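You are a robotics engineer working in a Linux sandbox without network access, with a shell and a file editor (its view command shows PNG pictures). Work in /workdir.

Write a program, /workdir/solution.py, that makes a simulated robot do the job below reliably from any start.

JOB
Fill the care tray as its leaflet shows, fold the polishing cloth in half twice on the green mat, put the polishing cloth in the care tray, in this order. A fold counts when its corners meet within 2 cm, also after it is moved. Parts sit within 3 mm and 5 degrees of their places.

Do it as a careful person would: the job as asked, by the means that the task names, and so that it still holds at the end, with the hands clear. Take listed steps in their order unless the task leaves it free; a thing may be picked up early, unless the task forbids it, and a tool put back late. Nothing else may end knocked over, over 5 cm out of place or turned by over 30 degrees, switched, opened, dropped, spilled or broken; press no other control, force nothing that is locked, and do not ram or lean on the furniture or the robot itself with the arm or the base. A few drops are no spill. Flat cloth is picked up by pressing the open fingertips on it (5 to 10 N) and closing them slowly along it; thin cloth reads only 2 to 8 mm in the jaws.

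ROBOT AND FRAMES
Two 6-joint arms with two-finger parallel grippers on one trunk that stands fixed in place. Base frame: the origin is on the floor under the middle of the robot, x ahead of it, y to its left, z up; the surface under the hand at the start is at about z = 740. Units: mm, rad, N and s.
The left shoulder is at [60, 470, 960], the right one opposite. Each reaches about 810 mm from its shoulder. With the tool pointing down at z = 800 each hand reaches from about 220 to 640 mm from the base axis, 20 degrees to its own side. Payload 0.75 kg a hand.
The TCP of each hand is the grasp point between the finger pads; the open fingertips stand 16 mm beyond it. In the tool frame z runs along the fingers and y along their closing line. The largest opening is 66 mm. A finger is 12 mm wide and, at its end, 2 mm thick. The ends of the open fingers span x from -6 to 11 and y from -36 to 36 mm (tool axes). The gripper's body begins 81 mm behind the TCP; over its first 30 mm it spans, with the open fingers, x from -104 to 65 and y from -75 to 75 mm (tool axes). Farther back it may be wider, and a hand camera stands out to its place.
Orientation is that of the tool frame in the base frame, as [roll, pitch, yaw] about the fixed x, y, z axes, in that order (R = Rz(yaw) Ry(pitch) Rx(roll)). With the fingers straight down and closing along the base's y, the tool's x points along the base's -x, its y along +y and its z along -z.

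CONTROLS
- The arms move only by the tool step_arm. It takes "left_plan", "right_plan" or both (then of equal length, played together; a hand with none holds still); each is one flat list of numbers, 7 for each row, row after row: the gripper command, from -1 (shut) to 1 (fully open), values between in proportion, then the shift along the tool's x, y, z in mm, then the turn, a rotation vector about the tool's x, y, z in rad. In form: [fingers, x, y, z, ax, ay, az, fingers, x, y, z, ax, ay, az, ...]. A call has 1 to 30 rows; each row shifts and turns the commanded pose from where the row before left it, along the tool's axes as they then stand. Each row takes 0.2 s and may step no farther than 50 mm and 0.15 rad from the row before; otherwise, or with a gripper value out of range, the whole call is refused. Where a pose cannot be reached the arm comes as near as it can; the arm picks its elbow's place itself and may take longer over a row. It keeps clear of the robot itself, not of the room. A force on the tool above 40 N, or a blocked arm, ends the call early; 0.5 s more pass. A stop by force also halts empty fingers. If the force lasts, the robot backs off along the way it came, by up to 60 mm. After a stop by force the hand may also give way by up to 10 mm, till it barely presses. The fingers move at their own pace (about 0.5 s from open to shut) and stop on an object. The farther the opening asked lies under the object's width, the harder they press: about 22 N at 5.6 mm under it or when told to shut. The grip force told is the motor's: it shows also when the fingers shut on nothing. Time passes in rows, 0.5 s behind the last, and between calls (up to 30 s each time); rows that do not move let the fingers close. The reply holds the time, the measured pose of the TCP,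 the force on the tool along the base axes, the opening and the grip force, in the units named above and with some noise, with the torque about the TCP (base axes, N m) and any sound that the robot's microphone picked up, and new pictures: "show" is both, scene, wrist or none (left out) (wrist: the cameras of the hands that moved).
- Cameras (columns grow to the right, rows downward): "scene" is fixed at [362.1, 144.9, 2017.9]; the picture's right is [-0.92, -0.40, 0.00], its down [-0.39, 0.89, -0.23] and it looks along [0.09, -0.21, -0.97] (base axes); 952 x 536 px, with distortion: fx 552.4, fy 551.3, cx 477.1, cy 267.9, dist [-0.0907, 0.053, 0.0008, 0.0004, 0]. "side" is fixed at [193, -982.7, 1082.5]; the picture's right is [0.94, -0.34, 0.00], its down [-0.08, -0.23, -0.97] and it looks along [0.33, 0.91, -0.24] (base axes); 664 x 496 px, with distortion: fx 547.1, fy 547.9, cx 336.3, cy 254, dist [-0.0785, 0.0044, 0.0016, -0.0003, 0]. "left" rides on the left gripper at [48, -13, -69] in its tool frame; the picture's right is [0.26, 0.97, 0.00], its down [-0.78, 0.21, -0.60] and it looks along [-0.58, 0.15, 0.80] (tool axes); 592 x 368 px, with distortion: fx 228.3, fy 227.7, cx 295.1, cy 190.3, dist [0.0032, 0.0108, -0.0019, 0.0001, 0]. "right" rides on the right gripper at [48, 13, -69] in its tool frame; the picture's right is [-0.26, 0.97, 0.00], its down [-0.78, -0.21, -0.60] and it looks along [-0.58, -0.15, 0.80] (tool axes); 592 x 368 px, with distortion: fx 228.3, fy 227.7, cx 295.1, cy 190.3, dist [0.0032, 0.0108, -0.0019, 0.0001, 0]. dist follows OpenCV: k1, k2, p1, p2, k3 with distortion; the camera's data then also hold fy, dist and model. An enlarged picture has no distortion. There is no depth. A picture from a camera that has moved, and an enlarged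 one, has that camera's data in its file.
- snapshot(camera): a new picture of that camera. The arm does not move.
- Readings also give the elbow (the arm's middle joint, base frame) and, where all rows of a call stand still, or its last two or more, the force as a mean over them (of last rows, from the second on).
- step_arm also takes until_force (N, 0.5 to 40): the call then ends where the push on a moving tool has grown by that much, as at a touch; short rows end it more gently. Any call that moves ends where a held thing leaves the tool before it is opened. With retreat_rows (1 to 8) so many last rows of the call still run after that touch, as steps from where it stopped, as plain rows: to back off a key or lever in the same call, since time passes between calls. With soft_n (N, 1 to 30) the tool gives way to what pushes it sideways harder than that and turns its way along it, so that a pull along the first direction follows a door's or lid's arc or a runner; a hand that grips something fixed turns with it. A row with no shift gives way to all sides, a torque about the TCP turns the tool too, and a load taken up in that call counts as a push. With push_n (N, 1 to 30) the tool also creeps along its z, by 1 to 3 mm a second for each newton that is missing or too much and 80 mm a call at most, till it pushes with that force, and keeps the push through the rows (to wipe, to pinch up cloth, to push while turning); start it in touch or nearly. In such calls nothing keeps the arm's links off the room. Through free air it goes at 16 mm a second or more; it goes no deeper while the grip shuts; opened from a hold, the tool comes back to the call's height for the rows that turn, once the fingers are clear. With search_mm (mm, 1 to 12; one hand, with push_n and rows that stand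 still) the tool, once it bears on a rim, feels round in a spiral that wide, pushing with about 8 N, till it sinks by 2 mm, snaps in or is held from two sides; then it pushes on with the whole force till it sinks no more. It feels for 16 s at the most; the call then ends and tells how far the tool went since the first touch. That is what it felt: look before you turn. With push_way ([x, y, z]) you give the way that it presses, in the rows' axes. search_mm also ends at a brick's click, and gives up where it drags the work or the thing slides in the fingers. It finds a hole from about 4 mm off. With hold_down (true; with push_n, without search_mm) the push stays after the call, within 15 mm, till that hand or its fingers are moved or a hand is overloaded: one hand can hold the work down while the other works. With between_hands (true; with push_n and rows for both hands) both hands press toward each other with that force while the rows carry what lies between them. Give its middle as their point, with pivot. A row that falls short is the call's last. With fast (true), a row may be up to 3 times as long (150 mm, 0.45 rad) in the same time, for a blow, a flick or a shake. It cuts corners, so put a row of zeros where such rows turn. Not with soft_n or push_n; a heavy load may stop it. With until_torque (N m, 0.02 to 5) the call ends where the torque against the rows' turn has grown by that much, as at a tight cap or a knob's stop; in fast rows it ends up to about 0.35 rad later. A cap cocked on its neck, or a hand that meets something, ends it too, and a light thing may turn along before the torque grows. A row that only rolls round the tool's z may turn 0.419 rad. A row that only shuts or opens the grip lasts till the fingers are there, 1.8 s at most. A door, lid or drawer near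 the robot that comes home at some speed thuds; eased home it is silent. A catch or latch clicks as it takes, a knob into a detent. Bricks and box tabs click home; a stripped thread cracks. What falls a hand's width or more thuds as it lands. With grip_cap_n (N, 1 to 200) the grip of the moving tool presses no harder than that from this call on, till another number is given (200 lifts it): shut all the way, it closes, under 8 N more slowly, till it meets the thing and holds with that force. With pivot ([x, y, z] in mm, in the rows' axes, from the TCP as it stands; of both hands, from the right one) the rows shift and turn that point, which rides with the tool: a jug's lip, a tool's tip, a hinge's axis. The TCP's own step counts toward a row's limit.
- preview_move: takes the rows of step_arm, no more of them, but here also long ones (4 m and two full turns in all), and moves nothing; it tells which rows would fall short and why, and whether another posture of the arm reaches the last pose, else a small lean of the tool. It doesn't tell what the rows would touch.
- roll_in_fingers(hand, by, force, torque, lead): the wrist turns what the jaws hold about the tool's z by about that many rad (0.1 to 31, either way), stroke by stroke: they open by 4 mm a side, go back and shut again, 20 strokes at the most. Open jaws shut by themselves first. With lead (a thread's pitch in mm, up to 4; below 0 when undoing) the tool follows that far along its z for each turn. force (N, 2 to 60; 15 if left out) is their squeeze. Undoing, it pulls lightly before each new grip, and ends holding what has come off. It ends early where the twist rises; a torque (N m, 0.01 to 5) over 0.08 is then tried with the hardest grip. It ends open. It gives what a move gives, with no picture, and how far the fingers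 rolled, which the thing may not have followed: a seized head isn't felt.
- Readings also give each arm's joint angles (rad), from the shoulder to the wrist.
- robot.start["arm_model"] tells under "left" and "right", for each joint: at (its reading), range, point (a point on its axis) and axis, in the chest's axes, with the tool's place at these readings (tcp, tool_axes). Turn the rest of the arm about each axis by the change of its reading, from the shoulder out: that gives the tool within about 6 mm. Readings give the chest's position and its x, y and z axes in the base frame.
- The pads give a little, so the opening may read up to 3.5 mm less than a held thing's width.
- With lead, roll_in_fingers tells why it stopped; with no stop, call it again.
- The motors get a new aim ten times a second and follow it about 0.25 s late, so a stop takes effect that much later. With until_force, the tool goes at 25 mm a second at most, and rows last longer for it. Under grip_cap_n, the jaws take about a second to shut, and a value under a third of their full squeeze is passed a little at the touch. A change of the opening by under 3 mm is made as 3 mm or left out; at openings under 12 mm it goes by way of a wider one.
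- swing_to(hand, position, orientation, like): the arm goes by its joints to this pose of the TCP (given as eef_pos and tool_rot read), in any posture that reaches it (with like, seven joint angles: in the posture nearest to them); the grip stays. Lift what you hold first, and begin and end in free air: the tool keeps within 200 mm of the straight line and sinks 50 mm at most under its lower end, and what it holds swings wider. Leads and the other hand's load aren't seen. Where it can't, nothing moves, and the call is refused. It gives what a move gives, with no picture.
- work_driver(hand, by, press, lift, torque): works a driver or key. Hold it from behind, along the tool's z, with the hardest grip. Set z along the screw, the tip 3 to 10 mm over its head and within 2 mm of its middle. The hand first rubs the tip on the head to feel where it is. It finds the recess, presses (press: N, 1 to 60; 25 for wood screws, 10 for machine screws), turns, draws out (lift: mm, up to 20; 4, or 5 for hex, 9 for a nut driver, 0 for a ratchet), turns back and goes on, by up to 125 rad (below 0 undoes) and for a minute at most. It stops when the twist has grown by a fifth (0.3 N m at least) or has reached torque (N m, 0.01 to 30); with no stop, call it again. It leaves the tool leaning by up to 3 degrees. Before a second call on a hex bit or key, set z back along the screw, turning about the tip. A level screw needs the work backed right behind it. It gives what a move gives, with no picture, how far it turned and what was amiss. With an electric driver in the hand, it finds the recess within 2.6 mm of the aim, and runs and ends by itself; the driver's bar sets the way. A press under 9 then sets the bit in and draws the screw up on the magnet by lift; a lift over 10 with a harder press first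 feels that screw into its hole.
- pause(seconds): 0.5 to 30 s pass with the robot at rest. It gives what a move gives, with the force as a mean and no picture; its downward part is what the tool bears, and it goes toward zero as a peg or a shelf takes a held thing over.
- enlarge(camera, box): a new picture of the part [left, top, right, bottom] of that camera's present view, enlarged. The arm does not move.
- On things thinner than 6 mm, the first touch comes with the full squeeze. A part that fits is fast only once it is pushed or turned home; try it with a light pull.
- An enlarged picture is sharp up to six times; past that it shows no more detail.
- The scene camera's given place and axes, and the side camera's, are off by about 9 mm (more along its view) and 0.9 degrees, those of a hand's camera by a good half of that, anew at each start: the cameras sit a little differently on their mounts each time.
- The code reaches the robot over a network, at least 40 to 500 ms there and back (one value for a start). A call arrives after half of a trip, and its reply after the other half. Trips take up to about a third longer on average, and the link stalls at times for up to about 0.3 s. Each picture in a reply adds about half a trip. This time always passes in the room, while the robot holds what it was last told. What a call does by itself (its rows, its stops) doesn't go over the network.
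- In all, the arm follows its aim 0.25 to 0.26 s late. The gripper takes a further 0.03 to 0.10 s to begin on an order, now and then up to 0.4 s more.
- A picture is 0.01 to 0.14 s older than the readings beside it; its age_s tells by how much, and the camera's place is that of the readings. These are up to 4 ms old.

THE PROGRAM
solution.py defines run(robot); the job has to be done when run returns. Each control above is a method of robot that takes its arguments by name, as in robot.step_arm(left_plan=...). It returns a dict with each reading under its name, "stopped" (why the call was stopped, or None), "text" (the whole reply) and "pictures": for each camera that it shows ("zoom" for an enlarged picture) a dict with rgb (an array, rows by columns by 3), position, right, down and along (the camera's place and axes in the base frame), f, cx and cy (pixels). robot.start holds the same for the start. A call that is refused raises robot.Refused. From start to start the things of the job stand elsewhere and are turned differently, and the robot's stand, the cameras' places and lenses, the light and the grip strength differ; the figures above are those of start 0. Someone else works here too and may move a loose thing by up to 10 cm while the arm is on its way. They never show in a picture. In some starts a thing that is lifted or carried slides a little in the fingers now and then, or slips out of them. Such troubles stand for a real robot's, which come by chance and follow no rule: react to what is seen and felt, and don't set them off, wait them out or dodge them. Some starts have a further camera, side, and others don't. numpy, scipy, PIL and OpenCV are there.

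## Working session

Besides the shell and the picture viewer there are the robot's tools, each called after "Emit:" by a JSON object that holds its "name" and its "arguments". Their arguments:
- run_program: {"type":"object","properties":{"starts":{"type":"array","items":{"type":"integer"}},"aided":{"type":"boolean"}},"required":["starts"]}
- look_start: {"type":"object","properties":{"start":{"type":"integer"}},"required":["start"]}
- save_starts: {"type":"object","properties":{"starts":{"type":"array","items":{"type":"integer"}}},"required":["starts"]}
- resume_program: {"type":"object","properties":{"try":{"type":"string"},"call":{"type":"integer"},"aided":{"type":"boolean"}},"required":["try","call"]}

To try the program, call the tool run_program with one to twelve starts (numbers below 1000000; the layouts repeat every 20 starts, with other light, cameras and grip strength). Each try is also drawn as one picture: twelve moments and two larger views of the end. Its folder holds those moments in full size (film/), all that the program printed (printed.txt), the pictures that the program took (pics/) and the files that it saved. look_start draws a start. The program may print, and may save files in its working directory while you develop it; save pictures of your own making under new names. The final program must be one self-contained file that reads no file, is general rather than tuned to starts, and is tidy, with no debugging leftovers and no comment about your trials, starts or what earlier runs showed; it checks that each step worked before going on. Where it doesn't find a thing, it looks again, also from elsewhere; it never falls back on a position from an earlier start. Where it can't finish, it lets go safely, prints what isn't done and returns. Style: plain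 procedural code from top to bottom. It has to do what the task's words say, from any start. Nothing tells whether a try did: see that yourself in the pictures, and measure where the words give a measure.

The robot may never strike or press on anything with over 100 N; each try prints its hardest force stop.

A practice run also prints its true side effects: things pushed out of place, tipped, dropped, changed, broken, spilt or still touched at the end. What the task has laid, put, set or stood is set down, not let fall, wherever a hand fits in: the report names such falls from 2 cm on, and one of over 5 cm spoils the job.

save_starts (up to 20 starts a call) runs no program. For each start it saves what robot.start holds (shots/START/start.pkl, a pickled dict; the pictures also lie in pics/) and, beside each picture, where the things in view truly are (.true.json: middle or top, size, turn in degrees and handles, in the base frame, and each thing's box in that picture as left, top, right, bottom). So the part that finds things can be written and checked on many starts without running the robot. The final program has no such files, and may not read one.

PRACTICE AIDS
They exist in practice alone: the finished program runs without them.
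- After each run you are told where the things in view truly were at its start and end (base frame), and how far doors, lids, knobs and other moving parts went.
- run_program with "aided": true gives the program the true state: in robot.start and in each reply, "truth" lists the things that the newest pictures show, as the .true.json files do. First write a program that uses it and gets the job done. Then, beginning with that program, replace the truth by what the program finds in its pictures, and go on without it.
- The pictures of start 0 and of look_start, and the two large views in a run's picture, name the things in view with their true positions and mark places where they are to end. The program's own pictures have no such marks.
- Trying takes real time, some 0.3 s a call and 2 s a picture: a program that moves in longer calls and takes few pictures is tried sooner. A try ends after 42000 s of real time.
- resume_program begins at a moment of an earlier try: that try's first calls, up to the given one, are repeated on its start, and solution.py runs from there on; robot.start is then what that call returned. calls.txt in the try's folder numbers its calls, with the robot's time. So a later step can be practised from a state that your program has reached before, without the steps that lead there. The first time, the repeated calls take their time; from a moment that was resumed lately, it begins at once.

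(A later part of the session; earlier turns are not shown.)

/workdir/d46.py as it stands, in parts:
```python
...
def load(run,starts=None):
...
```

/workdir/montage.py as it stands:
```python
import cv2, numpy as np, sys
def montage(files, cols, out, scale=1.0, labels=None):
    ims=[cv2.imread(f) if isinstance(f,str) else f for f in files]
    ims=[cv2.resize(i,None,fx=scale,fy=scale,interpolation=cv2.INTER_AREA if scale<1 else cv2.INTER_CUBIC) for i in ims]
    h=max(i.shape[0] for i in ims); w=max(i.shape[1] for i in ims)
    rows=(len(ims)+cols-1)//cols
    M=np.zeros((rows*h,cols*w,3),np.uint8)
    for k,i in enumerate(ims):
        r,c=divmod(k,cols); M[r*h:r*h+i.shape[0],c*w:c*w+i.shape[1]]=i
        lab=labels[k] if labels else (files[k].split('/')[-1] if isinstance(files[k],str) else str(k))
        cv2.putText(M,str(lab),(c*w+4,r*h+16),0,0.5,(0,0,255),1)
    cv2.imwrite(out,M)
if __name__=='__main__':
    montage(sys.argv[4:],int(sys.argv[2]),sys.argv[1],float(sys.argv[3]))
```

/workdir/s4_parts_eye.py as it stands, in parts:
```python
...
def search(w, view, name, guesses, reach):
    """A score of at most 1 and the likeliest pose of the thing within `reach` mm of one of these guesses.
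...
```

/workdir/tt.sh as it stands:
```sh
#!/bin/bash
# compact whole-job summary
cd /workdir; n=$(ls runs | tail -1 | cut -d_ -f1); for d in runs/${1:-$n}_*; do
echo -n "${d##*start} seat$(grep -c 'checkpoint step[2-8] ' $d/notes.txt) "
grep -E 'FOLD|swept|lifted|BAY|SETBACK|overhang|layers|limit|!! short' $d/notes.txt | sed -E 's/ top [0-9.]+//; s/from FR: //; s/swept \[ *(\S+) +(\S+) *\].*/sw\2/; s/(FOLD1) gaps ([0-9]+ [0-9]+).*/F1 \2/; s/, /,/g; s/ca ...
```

```bash
cd /workdir; cat d51.py; python3 d51.py 098
```

```text
import glob,re,sys
rows=[]
for d in sorted(sum([glob.glob(f'runs/{r}_*') for r in sys.argv[1:]],[])):
    try: t=open(d+'/notes.txt').read()
    except: continue
    for m in re.finditer(r'fold 2: (.*?)\n(.*?)(?=fold 2:|carry|\Z)',t,re.S):
        b=m[2]; g=lambda p:(re.findall(p,b) or [''])
        felt=g(r'felt \[(.*?)\] \[(.*?)\] (\S+)')[0]; jog=g(r'jog (\S+) \[(.*?)\] \[(.*?)\] (\S+)')[0]; sw=g(r'swept \[(.*?)\] \[(.*?)\] (\S+)')[0]
        if not sw: continue
        f2=g(r'FOLD2 worst (\d+)')[0]; lf=g(r'lifted (\S+ \S+)')[0]; cl=g(r'closed (\S+ \S+)')[0]
        rows.append((float(lf.split()[0]) if lf else 99, re.sub(' +',' ',f"{d[5:8]}_{d[-3:]} {m[1].split()[2]},{m[1].split()[4]} felt {felt[0]}|{felt[1]} jog {jog[0]} {jog[1]}|{jog[2]} sw {sw[0]}|{sw[1]} F{sw[2]} c {cl} l {lf} -> {f2}")))
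for _,r in sorted(rows): print(r)
098_413 0,12 felt -13. 38.8|3.7 2.9 jog 1.3 1. 36.1|1.7 7.6 sw 24.2 29.9|1.9 3.5 F10.7 c 5.9 5 l 2.6 30 -> 32
098_414 0,0 felt -13. 38.5|3.5 2.7 jog 1.5 1. 36.4|1.2 7.1 sw 23.5 29.8|1.2 3. F10.4 c 6.5 8 l 2.7 26 -> 42
098_420 24,0 felt -16.2 36.2|6.1 4.9 jog 0.8 -2.7 33. |4.1 9.3 sw 25.9 30. |4.1 5. F12.8 c 4.2 34 l 4.2 33 -> 16
098_418 0,6 felt -11.5 39.7|2.5 1.7 jog 1.2 -4.3 31.7|0.5 5.8 sw 25.5 29.8|0.5 1.7 F17.1 c 4.4 33 l 4.4 33 -> 14
098_412 0,6 felt -12.5 39. |2.8 2. jog 1.4 -2. 33.6|0.6 6.1 sw 25.9 30.7|0.9 2.3 F6.4 c 5.0 32 l 4.8 33 -> 13
098_417 0,6 felt -11. 40.3|3.2 2.5 jog 1.5 1.4 37. |1.1 6.8 sw 25. 30.|1.2 2.6 F12.3 c 5.1 27 l 4.8 28 -> 14
098_430 0,0 felt -9.9 41.1|2.9 2.5 jog 1.4 3.9 39.2|1.1 6.9 sw 24.9 31.7|1.2 3.2 F12.7 c 7.1 11 l 4.8 33 -> 14
098_419 0,6 felt -11.4 40.1|3.5 2.7 jog 1.5 1.6 37.1|1.2 6.9 sw 24.8 31.1|1.5 3.3 F12.1 c 6.6 13 l 5.1 33 -> 12
098_415 0,6 felt -12.7 39.1|2.9 2.2 jog 1.1 -4.4 31.4|1.1 6.5 sw 22.7 28.7|1.3 2.9 F13.5 c 6.2 9 l 5.3 23 -> 13
098_416 0,6 felt -10.3 41.4|2.8 2.3 jog 1.6 0.8 36.5|0.7 6.3 sw 24.8 31.7|0.9 3. F13.7 c 7.2 9 l 6.1 18 -> 16
098_425 0,18 felt -11.8 40.2|3.3 2.4 jog 1.8 2.3 38.2|0.6 6.6 sw 23.9 30.9|1. 3.2 F12.3 c 7.4 8 l 6.2 14 -> 9
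098_421 0,18 felt -12.2 39. |3.2 2.6 jog 1.5 -5.2 31.5|1.1 6.5 sw 20.3 28. |1.2 3.6 F13.2 c 8.1 7 l 7.0 11 -> 17
```

```bash
cd /workdir; grep -n -A60 "fold 2:" runs/098_start413/notes.txt | cut -c1-200 | head -90
```

```text
201:fold 2: left lean 0 tilt 12 pull 90 length 288
202-   outside 0
203-   land left [-2.3 -3.1]
204-   land left [1.7 0.6]
205-   felt [-13.   38.8] [3.7 2.9] 6.1
206-   jog 1.3 [ 1.  36.1] [1.7 7.6] 11.7
207-   swept [24.2 29.9] [1.9 3.5] 10.7
208-   closed 5.9 5
209-   weak 5.9 4.7
210-   shut 3.3 30
211-   lifted 2.6 30
212-   cloth [[-169, 92], [-150, -46], [-24, -41], [-27, 91]] area 189
213-   pulled [14. 79.  0.] yaw -85.8 taut 263.5
214-FOLD1 gaps 20 16 [3, -6, -19] [-8, -14, -1] top 770.0
215-   laid [ 1. -0. -4.] 2.6
216-   cloth [[-170, 100], [-152, -41], [-23, -37], [-29, 117]] area 217
217-FOLD2 worst 32 from FR: NR [-8, -14, -1] NL [-20, 15, 4] FL [-11, -2, 6] top 769.0
218-checkpoint step11 after call 357
219-   cloth [[-170, 100], [-152, -41], [-23, -37], [-25, 114]] area 217
220-   corner [[-19, 31], [-9, 1], [0, 14], [-11, 13]]
221-   layers [-18.25  31.05] 14.5 overhang -3.0 shift [ 12. -22.] apart 36.0
222-   drawn [ 12. -22.] [  0.8 -12.9  -7. ] z 12.0
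223-   drawn [ 12. -22.] [ 22.9 -35.1  -6. ] z 12.0
224-   cloth [[-158, 72], [-131, -64], [9, -41], [-14, 95]] area 207
225-FOLD2 sq1 worst 20 from FR: NR [-13, -7, -1] NL [-10, 11, 6] FL [-7, -4, 6] top 767.0
226-   corner [[-8, 18], [-14, 1], [0, 6], [-8, 3]]
227-   layers [-7.25 19.8 ] 4.0 overhang -3.0 shift [  1. -11.] apart 21.1
228-   drawn [  1. -11.] [-2.4 -4.3 -1.2] z 6.5
229-   drawn [  1. -11.] [  1.8 -10.4  -1.2] z 6.5
230-   cloth [[-150, 71], [-132, -66], [9, -53], [-4, 81]] area 205
231-FOLD2 sq2 worst 21 from FR: NR [-12, -5, -1] NL [-6, 9, 13] FL [-7, -4, 6] top 766.0
232-   corner [[-6, 15], [-13, 1], [0, 5], [-8, 2]]
233-   layers [-4.   18.55] 2.0 overhang -3.0 shift [ 0. -9.] apart 19.0
234-checkpoint step12 after call 383
235-   cloth [[-150, 71], [-132, -66], [9, -53], [-4, 81]] area 205
236-   tray [ 0.05 -0.04 -0.04]
237-carry: lean 0.0 overhang -3.0
238-   outside 0
239-   land right [0.3 0.5]
240-   felt [-11.8  40.3] [2.9 3.7] 5.9
241-   jog 2.8 [-6.1 32.1] [0.8 6.2] 7.3
242-   !! 394 stopped in row 18 (right hand): the held thing left the tool; the commanded pose is now the measured one
243-   swept [21.9 34.8] [5.8 8.9] 1.7
244-   closed 13.2 1
245-   weak 6.6 10.9
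246-   shut 6.3 14
247-   lifted 6.3 15
248-   tray [-0.04 -0.   -0.  ]
249-   over 6.3
250-   cloth [[-17, -247], [-16, -390], [116, -395], [127, -257]] area 200
251-BAY worst 27 from FR: NR [-12, -1, 0] NL [10, 13, 8] FL [3, 0, 7] top 770.0
252-   hull in bay [[-73.0, -81.0], [61.0, -87.0], [69.0, 50.0], [-74.0, 61.0]]
253-checkpoint step13 after call 406
```

```bash
cd /workdir; cat > d70.py <<'EOF'
import glob,re,sys
rows=[]
for d in sorted(sum([glob.glob(f'runs/{r}_*') for r in sys.argv[1:]],[])):
    try: t=open(d+'/notes.txt').read()
    except: continue
    for m in re.finditer(r'fold 2: (.*?)\n(.*?)(?=fold 2:|carry|\Z)',t,re.S):
        b=m[2]; g=lambda p:(re.findall(p,b) or [''])
        sw=g(r'swept \[(.*?)\] \[(.*?)\] (\S+)')[0]
        if not sw: continue
        jog=g(r'jog (\S+) \[(.*?)\] \[(.*?)\] (\S+)')[0]
        f2=g(r'FOLD2 worst (\d+)')[0]; lf=g(r'lifted (\S+ \S+)')[0]; cl=g(r'closed (\S+ \S+)')[0]; wk=g(r'weak (\S+ \S+)')[0]; sh=g(r'shut (\S+ \S+)')[0]
        f1=g(r'FOLD1 gaps (\d+ \d+)')[0]
        rows.append((float(lf.split()[0]) if lf else 99, re.sub(' +',' ',f"{d[5:8]}_{d[-3:]} {m[1].split()[2]},{m[1].split()[4]} jog {jog[1]} sw {sw[0]}|{sw[1]} F{sw[2]} c {cl} w {wk} s {sh} l {lf} f1 {f1} -> {f2} {'STOP' if 'left the tool' in b else ''}")))
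for _,r in sorted(rows): print(r)
EOF
python3 d70.py 090 091 092 093 094 095 096 097 098
```

```text
098_413 0,12 jog 1. 36.1 sw 24.2 29.9|1.9 3.5 F10.7 c 5.9 5 w 5.9 4.7 s 3.3 30 l 2.6 30 f1 20 16 -> 32 
090_202 0,24 jog 0.9 39.2 sw 32.8 38.6|1.1 2.9 F9.7 c 6.1 4 w 6.1 4.2 s 4.2 33 l 2.7 33 f1 19 5 -> 22 
098_414 0,0 jog 1. 36.4 sw 23.5 29.8|1.2 3. F10.4 c 6.5 8 w 6.5 7.0 s 4.2 27 l 2.7 26 f1 12 13 -> 42 
092_206 0,24 jog -2.4 36.2 sw 36.2 38.9|1.9 2.8 F14.3 c 2.9 33 w s 2.9 33 l 2.9 33 f1 31 5 -> 25 
093_206 0,24 jog -2.4 35.9 sw 37.8 40.5|4.7 5.6 F14.0 c 2.9 33 w s 2.9 33 l 2.9 33 f1 17 6 -> 25 
090_209 0,12 jog -0.4 38.6 sw 33.9 36.8|1.3 2.2 F17.6 c 3.0 23 w s 3.0 23 l 3.0 23 f1 3 5 -> 18 
092_212 0,24 jog -3.6 34.5 sw 29.7 33.6|1.8 2.9 F3.1 c 4.0 12 w s 3.5 21 l 3.0 21 f1 7 8 -> 29 
096_406 0,6 jog 2.8 40.9 sw 31.4 34.3|0.9 1.8 F9.3 c 3.0 34 w s 3.0 33 l 3.0 33 f1 14 5 -> 28 
096_410 0,0 jog 3.3 41.6 sw 32. 37.6|2.3 4. F11.2 c 5.9 6 w 5.4 4.7 s 3.0 33 l 3.0 33 f1 9 7 -> 26 
090_207 0,18 jog 1.3 39.1 sw 36.4 39.4|2.6 3.6 F12.8 c 3.1 32 w s 3.1 32 l 3.1 31 f1 -> 22 
096_400 24,0 jog 5.9 44.2 sw 35.6 39.7|4.9 6. F10.6 c 4.2 7 w 4.2 5.9 s 3.1 24 l 3.1 24 f1 -> 24 
091_207 0,24 jog -2.2 35.8 sw 33.9 39. |1.8 3.4 F10.2 c 5.3 4 w 5.3 3.5 s 3.2 12 l 3.2 12 f1 -> 28 
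092_209 0,12 jog -0.5 37.4 sw 30.1 37. |1.3 3.6 F14.6 c 7.3 8 w 7.3 8.2 s 6.5 10 l 4.1 5 f1 9 10 -> 21 
092_202 0,18 jog -0.2 37.8 sw 29.2 35. |1.5 3.3 F9.4 c 6.1 6 w 6.1 5.8 s 4.2 33 l 4.2 33 f1 2 2 -> 10 
098_420 24,0 jog -2.7 33. sw 25.9 30. |4.1 5. F12.8 c 4.2 34 w s 4.2 33 l 4.2 33 f1 -> 16 
090_203 6,6 jog 2.7 40.8 sw 30.9 35.4|1.5 2.6 F16.6 c 4.7 32 w s 4.4 32 l 4.4 32 f1 2 3 -> 14 
098_418 0,6 jog -4.3 31.7 sw 25.5 29.8|0.5 1.7 F17.1 c 4.4 33 w s 4.4 33 l 4.4 33 f1 2 4 -> 14 
090_213 0,12 jog 4.5 42.3 sw 26.3 33.7|1.5 3.5 F12.1 c 7.7 5 w 7.0 4.1 s 4.5 23 l 4.5 23 f1 11 14 -> 19 
092_208 0,0 jog 3.9 41.6 sw 25.7 31.8|0.7 2.5 F9.4 c 6.4 7 w 6.2 6.5 s 4.8 29 l 4.6 29 f1 1 4 -> 13 
094_208 0,0 jog 5.7 43.5 sw 24. 30.4|0.8 2.6 F11.3 c 6.6 9 w 6.4 7.8 s 4.8 29 l 4.6 29 f1 3 4 -> 15 
092_205 0,18 jog 4.5 41.8 sw 25.6 32.2|1.3 2.9 F6.9 c 6.8 4 w s 4.7 24 l 4.7 24 f1 15 3 -> 14 
092_207 0,18 jog 0.6 38.8 sw 29.6 35.8|1.6 3.5 F7.6 c 6.5 6 w 6.5 5.8 s 4.8 32 l 4.8 32 f1 -> 12 
096_402 0,6 jog 0.6 37.7 sw 23.3 29.3|1.1 2.8 F14.2 c 6.2 10 w 6.0 9.2 s 4.8 33 l 4.8 33 f1 2 2 -> 14 
096_408 0,0 jog 0.6 38.5 sw 27.7 34.1|1. 2.7 F10.6 c 6.6 6 w 6.6 5.8 s 5.1 29 l 4.8 29 f1 2 4 -> 17 STOP
097_402 0,6 jog 1. 36.6 sw 23.9 29.9|1. 2.7 F11.9 c 6.2 12 w s 4.8 33 l 4.8 33 f1 2 2 -> 14 
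097_407 0,6 jog -0.8 35.4 sw 27.9 34.3|2.7 4.5 F11.4 c 6.7 4 w 6.7 4.6 s 5.2 25 l 4.8 25 f1 3 2 -> 17 
098_412 0,6 jog -2. 33.6 sw 25.9 30.7|0.9 2.3 F6.4 c 5.0 32 w s 5.0 33 l 4.8 33 f1 6 4 -> 13 
098_417 0,6 jog 1.4 37. sw 25. 30.|1.2 2.6 F12.3 c 5.1 27 w s 4.8 28 l 4.8 28 f1 3 2 -> 14 
098_430 0,0 jog 3.9 39.2 sw 24.9 31.7|1.2 3.2 F12.7 c 7.1 11 w 6.8 10.3 s 4.8 33 l 4.8 33 f1 2 4 -> 14 
092_211 0,18 jog 2.4 40.7 sw 27.1 33.7|1.1 3. F12.0 c 6.8 6 w 6.5 4.9 s 5.0 24 l 5.0 24 f1 3 2 -> 10 
096_401 0,18 jog -1.5 37. sw 23.7 29.9|0.9 2.6 F12.3 c 6.5 6 w 6.2 5.5 s 5.0 24 l 5.0 24 f1 2 2 -> 14 
098_419 0,6 jog 1.6 37.1 sw 24.8 31.1|1.5 3.3 F12.1 c 6.6 13 w 6.2 12.8 s 5.1 33 l 5.1 33 f1 2 2 -> 12 
090_208 0,0 jog 1.9 39.7 sw 30.9 36. |1.5 3.1 F0.9 c 5.3 29 w s 5.3 29 l 5.3 29 f1 3 2 -> 18 
096_403 0,0 jog 4.3 42.3 sw 29.4 35.3|0.8 2.6 F8.7 c 6.2 12 w 6.2 11.9 s 5.3 27 l 5.3 27 f1 2 2 -> 15 
098_415 0,6 jog -4.4 31.4 sw 22.7 28.7|1.3 2.9 F13.5 c 6.2 9 w 6.2 9.2 s 5.3 22 l 5.3 23 f1 2 2 -> 13 
092_213 0,12 jog -0.8 37.2 sw 28.9 34.6|1.6 3. F11.2 c 5.8 23 w s 5.6 24 l 5.4 23 f1 2 2 -> 11 
090_212 0,18 jog 0. 38.1 sw 23.5 30.8|0.7 2.5 F12.7 c 7.5 5 w 7.2 4.8 s 5.8 17 l 5.8 18 f1 3 4 -> 12 
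092_203 6,6 jog 0. 38.1 sw 27.7 34.3|1.6 3.3 F11.0 c 6.8 10 w 6.8 9.7 s 6.0 15 l 6.0 15 f1 2 2 -> 13 
098_416 0,6 jog 0.8 36.5 sw 24.8 31.7|0.9 3. F13.7 c 7.2 9 w 7.2 8.0 s 6.5 17 l 6.1 18 f1 2 2 -> 16 
096_405 0,18 jog 3.3 41.7 sw 30.9 37.7|1.2 3.4 F10.9 c 7.1 4 w 7.1 4.6 s 6.2 10 l 6.2 10 f1 6 3 -> 11 
098_425 0,18 jog 2.3 38.2 sw 23.9 30.9|1. 3.2 F12.3 c 7.4 8 w 7.2 7.1 s 6.2 15 l 6.2 14 f1 3 2 -> 9 
090_211 0,18 jog -1.1 37.4 sw 32.1 38.7|1.6 3.8 F14.2 c 7.0 14 w 7.0 13.9 s 6.8 12 l 6.3 10 f1 7 6 -> 14 
096_409 0,6 jog 0.9 39.1 sw 29.8 36.8|1. 3.2 F9.7 c 7.3 4 w 7.3 4.8 s 5.9 12 l 6.3 12 f1 2 2 -> 16 
090_205 0,18 jog 2.5 40.5 sw 23. 30.3|1.1 3. F11.4 c 7.6 8 w 7.2 6.8 s 6.8 10 l 6.8 10 f1 2 2 -> 12 
095_212 0,24 jog -0.1 38.5 sw 24.8 32.8|0.4 2.5 F13.6 c 8.2 6 w 7.8 5.8 s 7.0 11 l 7.0 11 f1 2 2 -> 10 
098_421 0,18 jog -5.2 31.5 sw 20.3 28. |1.2 3.6 F13.2 c 8.1 7 w 7.8 6.1 s 7.0 10 l 7.0 11 f1 2 2 -> 17 
096_404 0,6 jog -1.9 36.1 sw 25.2 32.5|1.2 3.1 F8.7 c 7.5 8 w 7.5 8.5 s 7.1 11 l 7.1 11 f1 3 3 -> 14 
092_209 0,12 jog -0.6 38.2 sw 24.3 33.8|1.1 4.1 F12.1 c 10.0 22 w s 9.7 22 l f1 -> 
```

```bash
cd /workdir; python3 - <<'EOF'
import pickle,re
for s in ('413','414','417'):
    L=pickle.load(open(f'runs/098_start{s}/log.pkl','rb'))
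    t=open(f'runs/098_start{s}/notes.txt').read()
    n=int(re.search(r'checkpoint step10 after call (\d+)',t)[1]); m=int(re.search(r'checkpoint step11 after call (\d+)',t)[1])
    print(s,n,m)
    for k in range(n,m):
        name,kw,r=L[k]
        if name!='step_arm': continue
        for h in ('left',):
            if h+'_plan' in kw:
                p=kw[h+'_plan']; gaps=[round((g+1)*33,1) for g in p[::7]]
                if min(gaps)<30 : print(k,round(r['time_s'],1),{a:b for a,b in kw.items() if a in('push_n','until_force')},gaps if len(set(gaps))>1 else (gaps[0],len(gaps)),'->',r[h+'_finger_gap'],r[h+'_finger_force'],r[h+'_force'],r['stopped'])
EOF
```

```text
413 334 357
346 764.4 {'push_n': 9.0} [35.5, 35.5, 35.5, 35.5, 35.5, 35.5, 35.5, 35.5, 32.0, 28.5, 25.1, 21.6, 18.1, 14.6, 14.6, 0.0, 0.0] -> 5.9 4.6 [-0.9, 2.7, 10.7] None
347 771.0 {'push_n': 2.5} [5.9, 5.9, 5.9, 0.0, 0.0] -> 5.9 4.7 [-1.7, 2.6, 3.8] None
348 773.3 {} [10.4, 0.0, 0.0] -> 3.3 29.5 [-1.5, 3.0, 5.1] None
349 774.9 {} (0.0, 4) -> 2.6 29.8 [0.7, 0.0, -1.3] None
350 778.2 {} (0.0, 12) -> 3.0 30.2 [3.6, -3.5, -0.5] None
352 784.9 {} (0.0, 26) -> 2.6 30.3 [-4.4, 5.8, 3.0] None
353 786.9 {} [12.0, 18.7, 25.3, 32.0] -> 32.0 0.0 [-1.0, 0.6, 1.3] None
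414 309 329
318 622.2 {'push_n': 9.0} [35.5, 35.5, 35.5, 35.5, 35.5, 35.5, 35.5, 35.5, 32.0, 28.5, 25.1, 21.6, 18.1, 14.6, 14.6, 0.0, 0.0] -> 6.5 7.5 [-1.1, 2.9, 10.4] None
319 623.8 {'push_n': 2.5} (0.0, 5) -> 6.5 7.0 [-1.9, 1.3, 2.9] None
320 625.8 {} [11.0, 0.0, 0.0] -> 4.2 27.3 [0.5, 1.3, 7.3] None
321 627.2 {} (0.0, 4) -> 2.7 26.3 [0.2, 0.4, -2.7] None
322 629.6 {} (0.0, 9) -> 2.9 27.0 [3.3, -3.4, -0.5] None
324 635.8 {} (0.0, 26) -> 2.7 27.1 [0.3, -2.3, 1.7] None
325 642.4 {} [12.0, 18.7, 25.3, 32.0] -> 32.0 0.2 [0.1, -0.3, 1.0] None
417 286 311
301 698.8 {'push_n': 9.0} [35.5, 35.5, 35.5, 35.5, 35.5, 35.5, 35.5, 35.5, 32.0, 28.5, 25.1, 21.6, 18.1, 14.6, 14.6, 0.0, 0.0] -> 5.1 27.4 [-1.1, 3.5, 12.3] None
302 700.7 {'push_n': 2.5} (0.0, 5) -> 4.8 28.2 [-0.8, 1.8, 2.8] None
303 702.4 {} (0.0, 4) -> 4.8 28.3 [0.0, 0.4, -1.8] None
304 705.7 {} (0.0, 12) -> 4.8 27.9 [2.9, -3.0, -3.1] None
306 712.4 {} (0.0, 26) -> 4.6 28.0 [-3.5, 5.3, 1.3] None
307 714.9 {} [12.0, 18.7, 25.3, 32.0] -> 31.9 0.1 [-1.4, 2.5, -0.6] None
```

```bash
cd /workdir; ./tt.sh 096 | cut -c1-420; ./tt.sh 097 | cut -c1-420; grep -h "fold 2:" runs/09[678]_*/notes.txt | sort | uniq -c | sort -rn | cut -c1-70 | head -30
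```

```text
400 seat7 F1 2 2 sw39.7 l3.1 24 F2 24 [1,-4,-2] [1,18,8] [1,4,6] sh[ 0. -16.] ap 24.1 F2 sq1 14 [1,-2,-2] [1,5,10] [-1,-1,5] sh[0 0] ap 13.1 | oh 5.3 sw39.6 l7.6 15 BAY 14 [1,2,-1] [6,10,8] [3,3,7] 
401 seat7 F1 2 2 sw29.9 l5.0 24 F1 2 2 F2 14 [1,0,-2] [-4,7,9] [-4,2,6] sh[ 0. -4.] ap 9.9 | oh -1.0 sw32.7 l3.8 24 BAY 9 [1,5,-1] [0,7,5] [-1,2,4] 
402 seat7 F1 2 3 sw29.3 l4.8 33 F1 2 2 F2 14 [0,0,-2] [-1,10,8] [0,7,5] sh[ 0. -5.] ap 12.3 | oh -2.2 sw38.6 l3.9 33 BAY 12 [-1,3,-2] [1,11,5] [1,6,4] 
403 seat7 F1 2 2 sw35.3 l5.3 27 F1 2 2 F2 15 [1,0,-2] [-5,8,9] [-4,4,3] sh[ 0. -5.] ap 12.6 | oh -1.8 sw35.4 l4.0 27 BAY 9 [0,4,-2] [-1,8,4] [-2,3,2] 
404 seat7 F1 3 2 sw32.5 l7.1 11 F1 3 3 F2 14 [0,-3,-1] [-6,7,7] [-7,3,5] sh[ 0. -8.] ap 13.0 | oh -2.0 sw39.8 l4.1 24 BAY 11 [2,2,-3] [-2,10,4] [-3,6,3] 
405 seat7 !oil bottle did not go into its hole 184 !oil bottle slipped out of the right hand 195 !oil bottle had to be turned round 218 !oil bottle slipped out of the right hand 241 F1 2 3 sw37.7 l6.2 10 F1 6 3 F2 11 [0,-1,-1] [0,6,8] [0,1,4] sh[ 0. -3.] ap 8.6 | oh -1.4 sw32.5 l4.0 14 BAY 14 [4,11,-2] [10,8,5] [9,3,3] 
406 seat7  SHORT F1 1 2 sw34.3 l3.0 33 F1 14 5 F2 28 [-1,-5,-1] [-21,9,12] [-15,-10,7] sh[13. -9.] ap 28.0 F2 sq1 16 [-1,-5,-1] [-7,4,10] [-6,-11,10] sh[ 0. -5.] ap 14.8 F2 sq2 20 [1,-3,-2] [-11,-3,11] [-10,-16,8] sh[4. 0.] ap 17.1 F2 sq3 20 [1,-3,-2] [-7,-2,11] [-9,-16,9] sh[0. 0.] ap 14.4 | oh -0.1 sw41.3 l3.9 33 BAY 20 [2,8,-2] [0,8,10] [-4,-9,1] 
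407 seat4 Stopped: the beech pen is out of reach. Not done: putting the beech pen in the tray, putting the white pen in the tray,  
408 seat7 F1 3 3 sw34.1 l4.8 29 F1 2 4 F2 17 [-1,-3,-2] [-5,9,10] [-3,3,6] sh[ 0. -7.] ap 14.5 F2 sq1 16 [0,-1,-2] [-7,3,12] [-5,-1,7] sh[ 0. -1.] ap 7.9 | oh -0.3 sw34.8 l7.5 16 BAY 11 [2,1,-1] [-2,6,8] [-1,1,5] 
409 seat7  SHORT SHORT SHORT F1 1 2 sw36.8 l6.3 12 F1 2 2 F2 16 [0,-1,-2] [-7,6,11] [-6,2,6] sh[ 0. -4.] ap 10.8 | oh -2.1 sw39. l4.3 17 BAY 13 [-2,2,-2] [2,12,5] [2,8,3] 
410 seat7  SHORT F1 2 2 sw37.6 l3.0 33 F1 9 7 F2 26 [-2,-7,-1] [-14,15,7] [-7,-1,7] sh[ 7. -15.] ap 27.6 F2 sq1 16 [-3,-1,-2] [-8,9,9] [-6,-2,6] sh[ 0. -2.] ap 10.3 | oh 6.6 sw35.9 l3.8 33 BAY 22 [-11,0,-4] [5,11,7] [-1,0,5] 
411 seat4 Stopped: the beech pen is out of reach. Not done: putting the beech pen in the tray, putting the white pen in the tray,  
402 seat7 !white stick does not sit in its hole 263 SHORT F1 2 2 sw29.9 l4.8 33 F1 2 2 F2 14 [0,0,-2] [-4,7,9] [-1,4,6] sh[ 0. -6.] ap 9.7 | oh -2.0 sw39.9 l3.7 33 BAY 9 [1,5,-2] [2,7,5] [2,3,4] 
407 seat7 !polish tin slipped out of the left hand 60 F1 2 2 sw34.3 l4.8 25 F1 3 2 F2 17 [0,-1,-2] [-6,13,5] [-6,10,3] sh[ 1. -11.] ap 15.1 | oh -2.0 sw38.7 l4.1 25 BAY 20 [1,3,-1] [0,19,6] [-2,15,4] 
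      6 fold 2: left lean 0 tilt 6 pull 90 length 289
      3 fold 2: left lean 0 tilt 6 pull 90 length 288
      2 fold 2: left lean 0 tilt 18 pull 90 length 288
      2 fold 2: left lean 0 tilt 18 pull 30 length 288
      2 fold 2: left lean 0 tilt 0 pull 60 length 288
      1 fold 2: right lean 24 tilt 0 pull 0 length 289
      1 fold 2: right lean 24 tilt 0 pull 0 length 288
      1 fold 2: left lean 0 tilt 6 pull 90 length 287
      1 fold 2: left lean 0 tilt 6 pull 60 length 287
      1 fold 2: left lean 0 tilt 6 pull 30 length 288
      1 fold 2: left lean 0 tilt 12 pull 90 length 288
      1 fold 2: left lean 0 tilt 0 pull 60 length 289
      1 fold 2: left lean 0 tilt 0 pull 60 length 287
      1 fold 2: left lean 0 tilt 0 pull 30 length 288
```

```bash
cd /workdir; cat d54.py q20full.py q22.py; grep -B3 -A12 "TRAY" runs/098_start425/notes.txt | cut -c1-160 | head -60
```

```text
import pickle,sys,cv2,numpy as np
from montage import montage
L=pickle.load(open(f'runs/{sys.argv[1]}/log.pkl','rb')); ims=[]
a,b=int(sys.argv[2]),int(sys.argv[3])
for k in range(a,b+1):
    n,kw,r=L[k]
    for c,p in r['pictures'].items():
        im=cv2.resize(cv2.imdecode(p['png'],1),(420,260),interpolation=cv2.INTER_AREA); cv2.putText(im,f"call {k} {kw.get('camera')}",(30,14),0,.5,(0,0,255),1); ims.append(im)
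    if len(sys.argv)>4 and n=='step_arm': print(k,[round(x) for x in r['right_eef_pos']],r['right_force'],r['right_finger_gap'],(r['stopped'] or '')[:60], r['text'][r['text'].find('sound'):][:60] if 'sound' in r['text'] else '')
montage(ims,3,'v/a.png')

_begin, _persist = begin, persist
def begin(robot):
    w = _begin(robot); m = _truth(robot.start).get('green mat_top'); w.true_mat = m['top'] if m else None; w.step_no = 0
    return w
def persist(w, step, *arguments, **kw):
    _persist(w, step, *arguments, **kw); w.step_no += 1; _save(w, f'step{w.step_no}')
def run(robot):
    w = begin(robot); persist(w, survey)
    find_parts(w); w.step_no = 8
    persist(w, change_cloth, fold_first, "flat", "folded once")
    persist(w, change_cloth, fold_second, "folded once", "folded twice")
    persist(w, square_cloth)
    persist(w, change_cloth, stow_cloth, "folded twice", "in the tray")
_PICS = []
def _close(w, hand):
    if w.reading[hand + '_finger_gap'] < 12:
        v = look(w, hand, carry(true_pose(w, hand), [(x, y, 0) for x in (-25, 25) for y in (-45, 45)])); _PICS.append(v.rgb); _pickle.dump(_PICS, open('close.pkl', 'wb'))
def _lay(w, hand, poses, inward):
    _close(w, hand); glide(w, {hand: poses[:3]}, 12); _close(w, hand); glide(w, {hand: poses[3:5]}, 12); _close(w, hand)
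def run(robot):
    w = _load(robot, f'092_start{_start_no()}', 'step9')
    persist(w, change_cloth, fold_second, "folded once", "folded twice")
   SEAT white stick [-0.25 -0.36 -0.12] 0.4 0.86
checkpoint step8 after call 265
   tray [ 2.93 -0.97  0.14]
   TRAY [0.88 0.39 0.91 0.88 0.22 0.92 0.98]
   SEAT wax brush [-0.14  0.26 10.14] 0.4 0.34
   tray [ 0.08  0.03 -0.02]
   seen wax brush 0.59 [-2.66  0.42  0.  ]
   SEAT wax brush [-0.08  0.34 -0.03] 0.9 0.33
wax brush right moved [-1.87  0.59  0.03] 0.76 lean 12.0 yaw 84.0 spare 352 room 9.3
   miss [ 0.8   0.39 -0.49]
   shut r: p[ 286.2 -312.3  790.8] F[0.1 0.7 0.5] gap 20.6 21.0
   hold [-2.43 -1.18  0.29] tilt [ 1.17 -2.17 -0.25] 0.83
   holes True [-3.05  1.56 -0.22]
   went [0.29 0.74 0.14] [1.1, 1.2, 1.5]
   hold [ 2.24  0.59 -0.54] tilt [-0.45  2.69  0.14] 0.85
   SEAT wax brush [-1.48 -1.2  -0.48] 0.9 0.73
SETBACK the wax brush had come out of its hole 292
   tray [ 2.26 -1.08  0.12]
   TRAY [0.84 0.93 0.85 0.21 0.87 0.99 0.38]
   SEAT wax brush [0.   0.74 0.58] 1.4 0.49
   SEAT white pen [-0.16  0.27  0.04] 2.3 0.59
checkpoint step9 after call 301
   cloth [[-137, 146], [-141, -130], [146, -119], [151, 135]] area 770
   plan [42.69 10.    0.  ] 39.0 [8, 8]
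   plan [42.69 20.    0.  ] 33.0 [8, 8]
   plan [42.69  0.    0.  ] 39.0 [8, 8]
   plan [ 42.69 -10.     0.  ] 36.0 [8, 16]
   plan [ 42.69 -20.     0.  ] 42.0 [8, 16]
   outside 0
   land left [-2.7 -1.7]
   closed 2.0 22
```

```bash
cd /workdir; cat mkck.py; ls runs/098_start413 runs/098_start414 runs/098_start413/pics | head -60; python3 - <<'EOF'
import pickle
for s in (413,414,412,415):
    L=pickle.load(open(f'/workdir/runs/098_start{s}/log.pkl','rb')); print(s,list(L[0][2]['pictures']))
EOF
```

```text
# mkck.py RUN_START call : replay a run offline up to that call and save the world as ckpt_at.pkl
import pickle,sys,numpy as np,cv2
d=sys.argv[1]; src=open(f'runs/{d}/solution.py').read(); G={}; exec(src[:src.index('_begin, _persist')],G)
L=pickle.load(open(f'runs/{d}/log.pkl','rb'))
K=int(sys.argv[2]) if sys.argv[2].isdigit() else max(i for i,(n,kw,r) in enumerate(L) if n=='step_arm' and len(kw.get('right_plan',[]))==28 and abs(kw['right_plan'][-7]-(64/66-1))<1e-6)-2
def unpack(r):
    r=dict(r); r['pictures']={c:dict(p,rgb=cv2.imdecode(p['png'],1)[:,:,::-1]) for c,p in r['pictures'].items()}; return r
class Done(BaseException): pass
W=[]
class R:
    Refused=type('Refused',(Exception,),{}); start=unpack(L[0][2]); log=[0]
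    def __getattr__(s,n):
        def f(**kw):
            k=len(s.log)
            if k>K:
                w=dict(vars(W[0])); w.pop('robot'); w.pop('reading'); w['calls0']=K; w['true_mat']=next(t['top'] for t in L[0][2]['truth'] if t['name']=='green mat'); w['step_no']=0
                pickle.dump(w,open(f'runs/{d}/ckpt_at.pkl','wb')); print(d,'saved at',K); sys.stdout.flush(); import os; os._exit(0)
            assert L[k][0]==n,(k,n,L[k][0]); s.log.append(0); return unpack(L[k][2])
        return f
for n in ('note','_state','_close','_judge'): G[n]=lambda *a:''
G['_hang']=lambda w:w.robot.enlarge()
b=G['begin']; G['begin']=lambda r:(W.append(b(r)),W[0])[1]
G['run'](R())
runs/098_start413:
calls.txt
ckpt_step1.pkl
ckpt_step10.pkl
ckpt_step11.pkl
ckpt_step12.pkl
ckpt_step13.pkl
ckpt_step2.pkl
ckpt_step3.pkl
ckpt_step4.pkl
ckpt_step5.pkl
ckpt_step6.pkl
ckpt_step7.pkl
ckpt_step8.pkl
ckpt_step9.pkl
corn.pkl
film
film.png
log.pkl
notes.txt
pics
printed.txt
solution.py

runs/098_start413/pics:
000_left.json
000_left.png
000_right.json
000_right.png
000_scene.json
000_scene.png
000_side.json
000_side.png
002_scene.json
002_scene.png
003_scene.json
003_scene.png
004_zoom.json
004_zoom.png
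007_zoom.json
007_zoom.png
009_left.json
009_left.png
012_left.json
012_left.png
014_left.json
014_left.png
017_left.json
017_left.png
019_left.json
019_left.png
022_left.json
022_left.png
025_left.json
025_left.png
027_left.json
027_left.png
030_left.json
030_left.png
033_left.json
413 ['scene', 'right', 'left', 'side']
414 ['scene', 'right', 'left', 'side']
412 ['scene', 'right', 'left', 'side']
415 ['scene', 'right', 'left', 'side']
```

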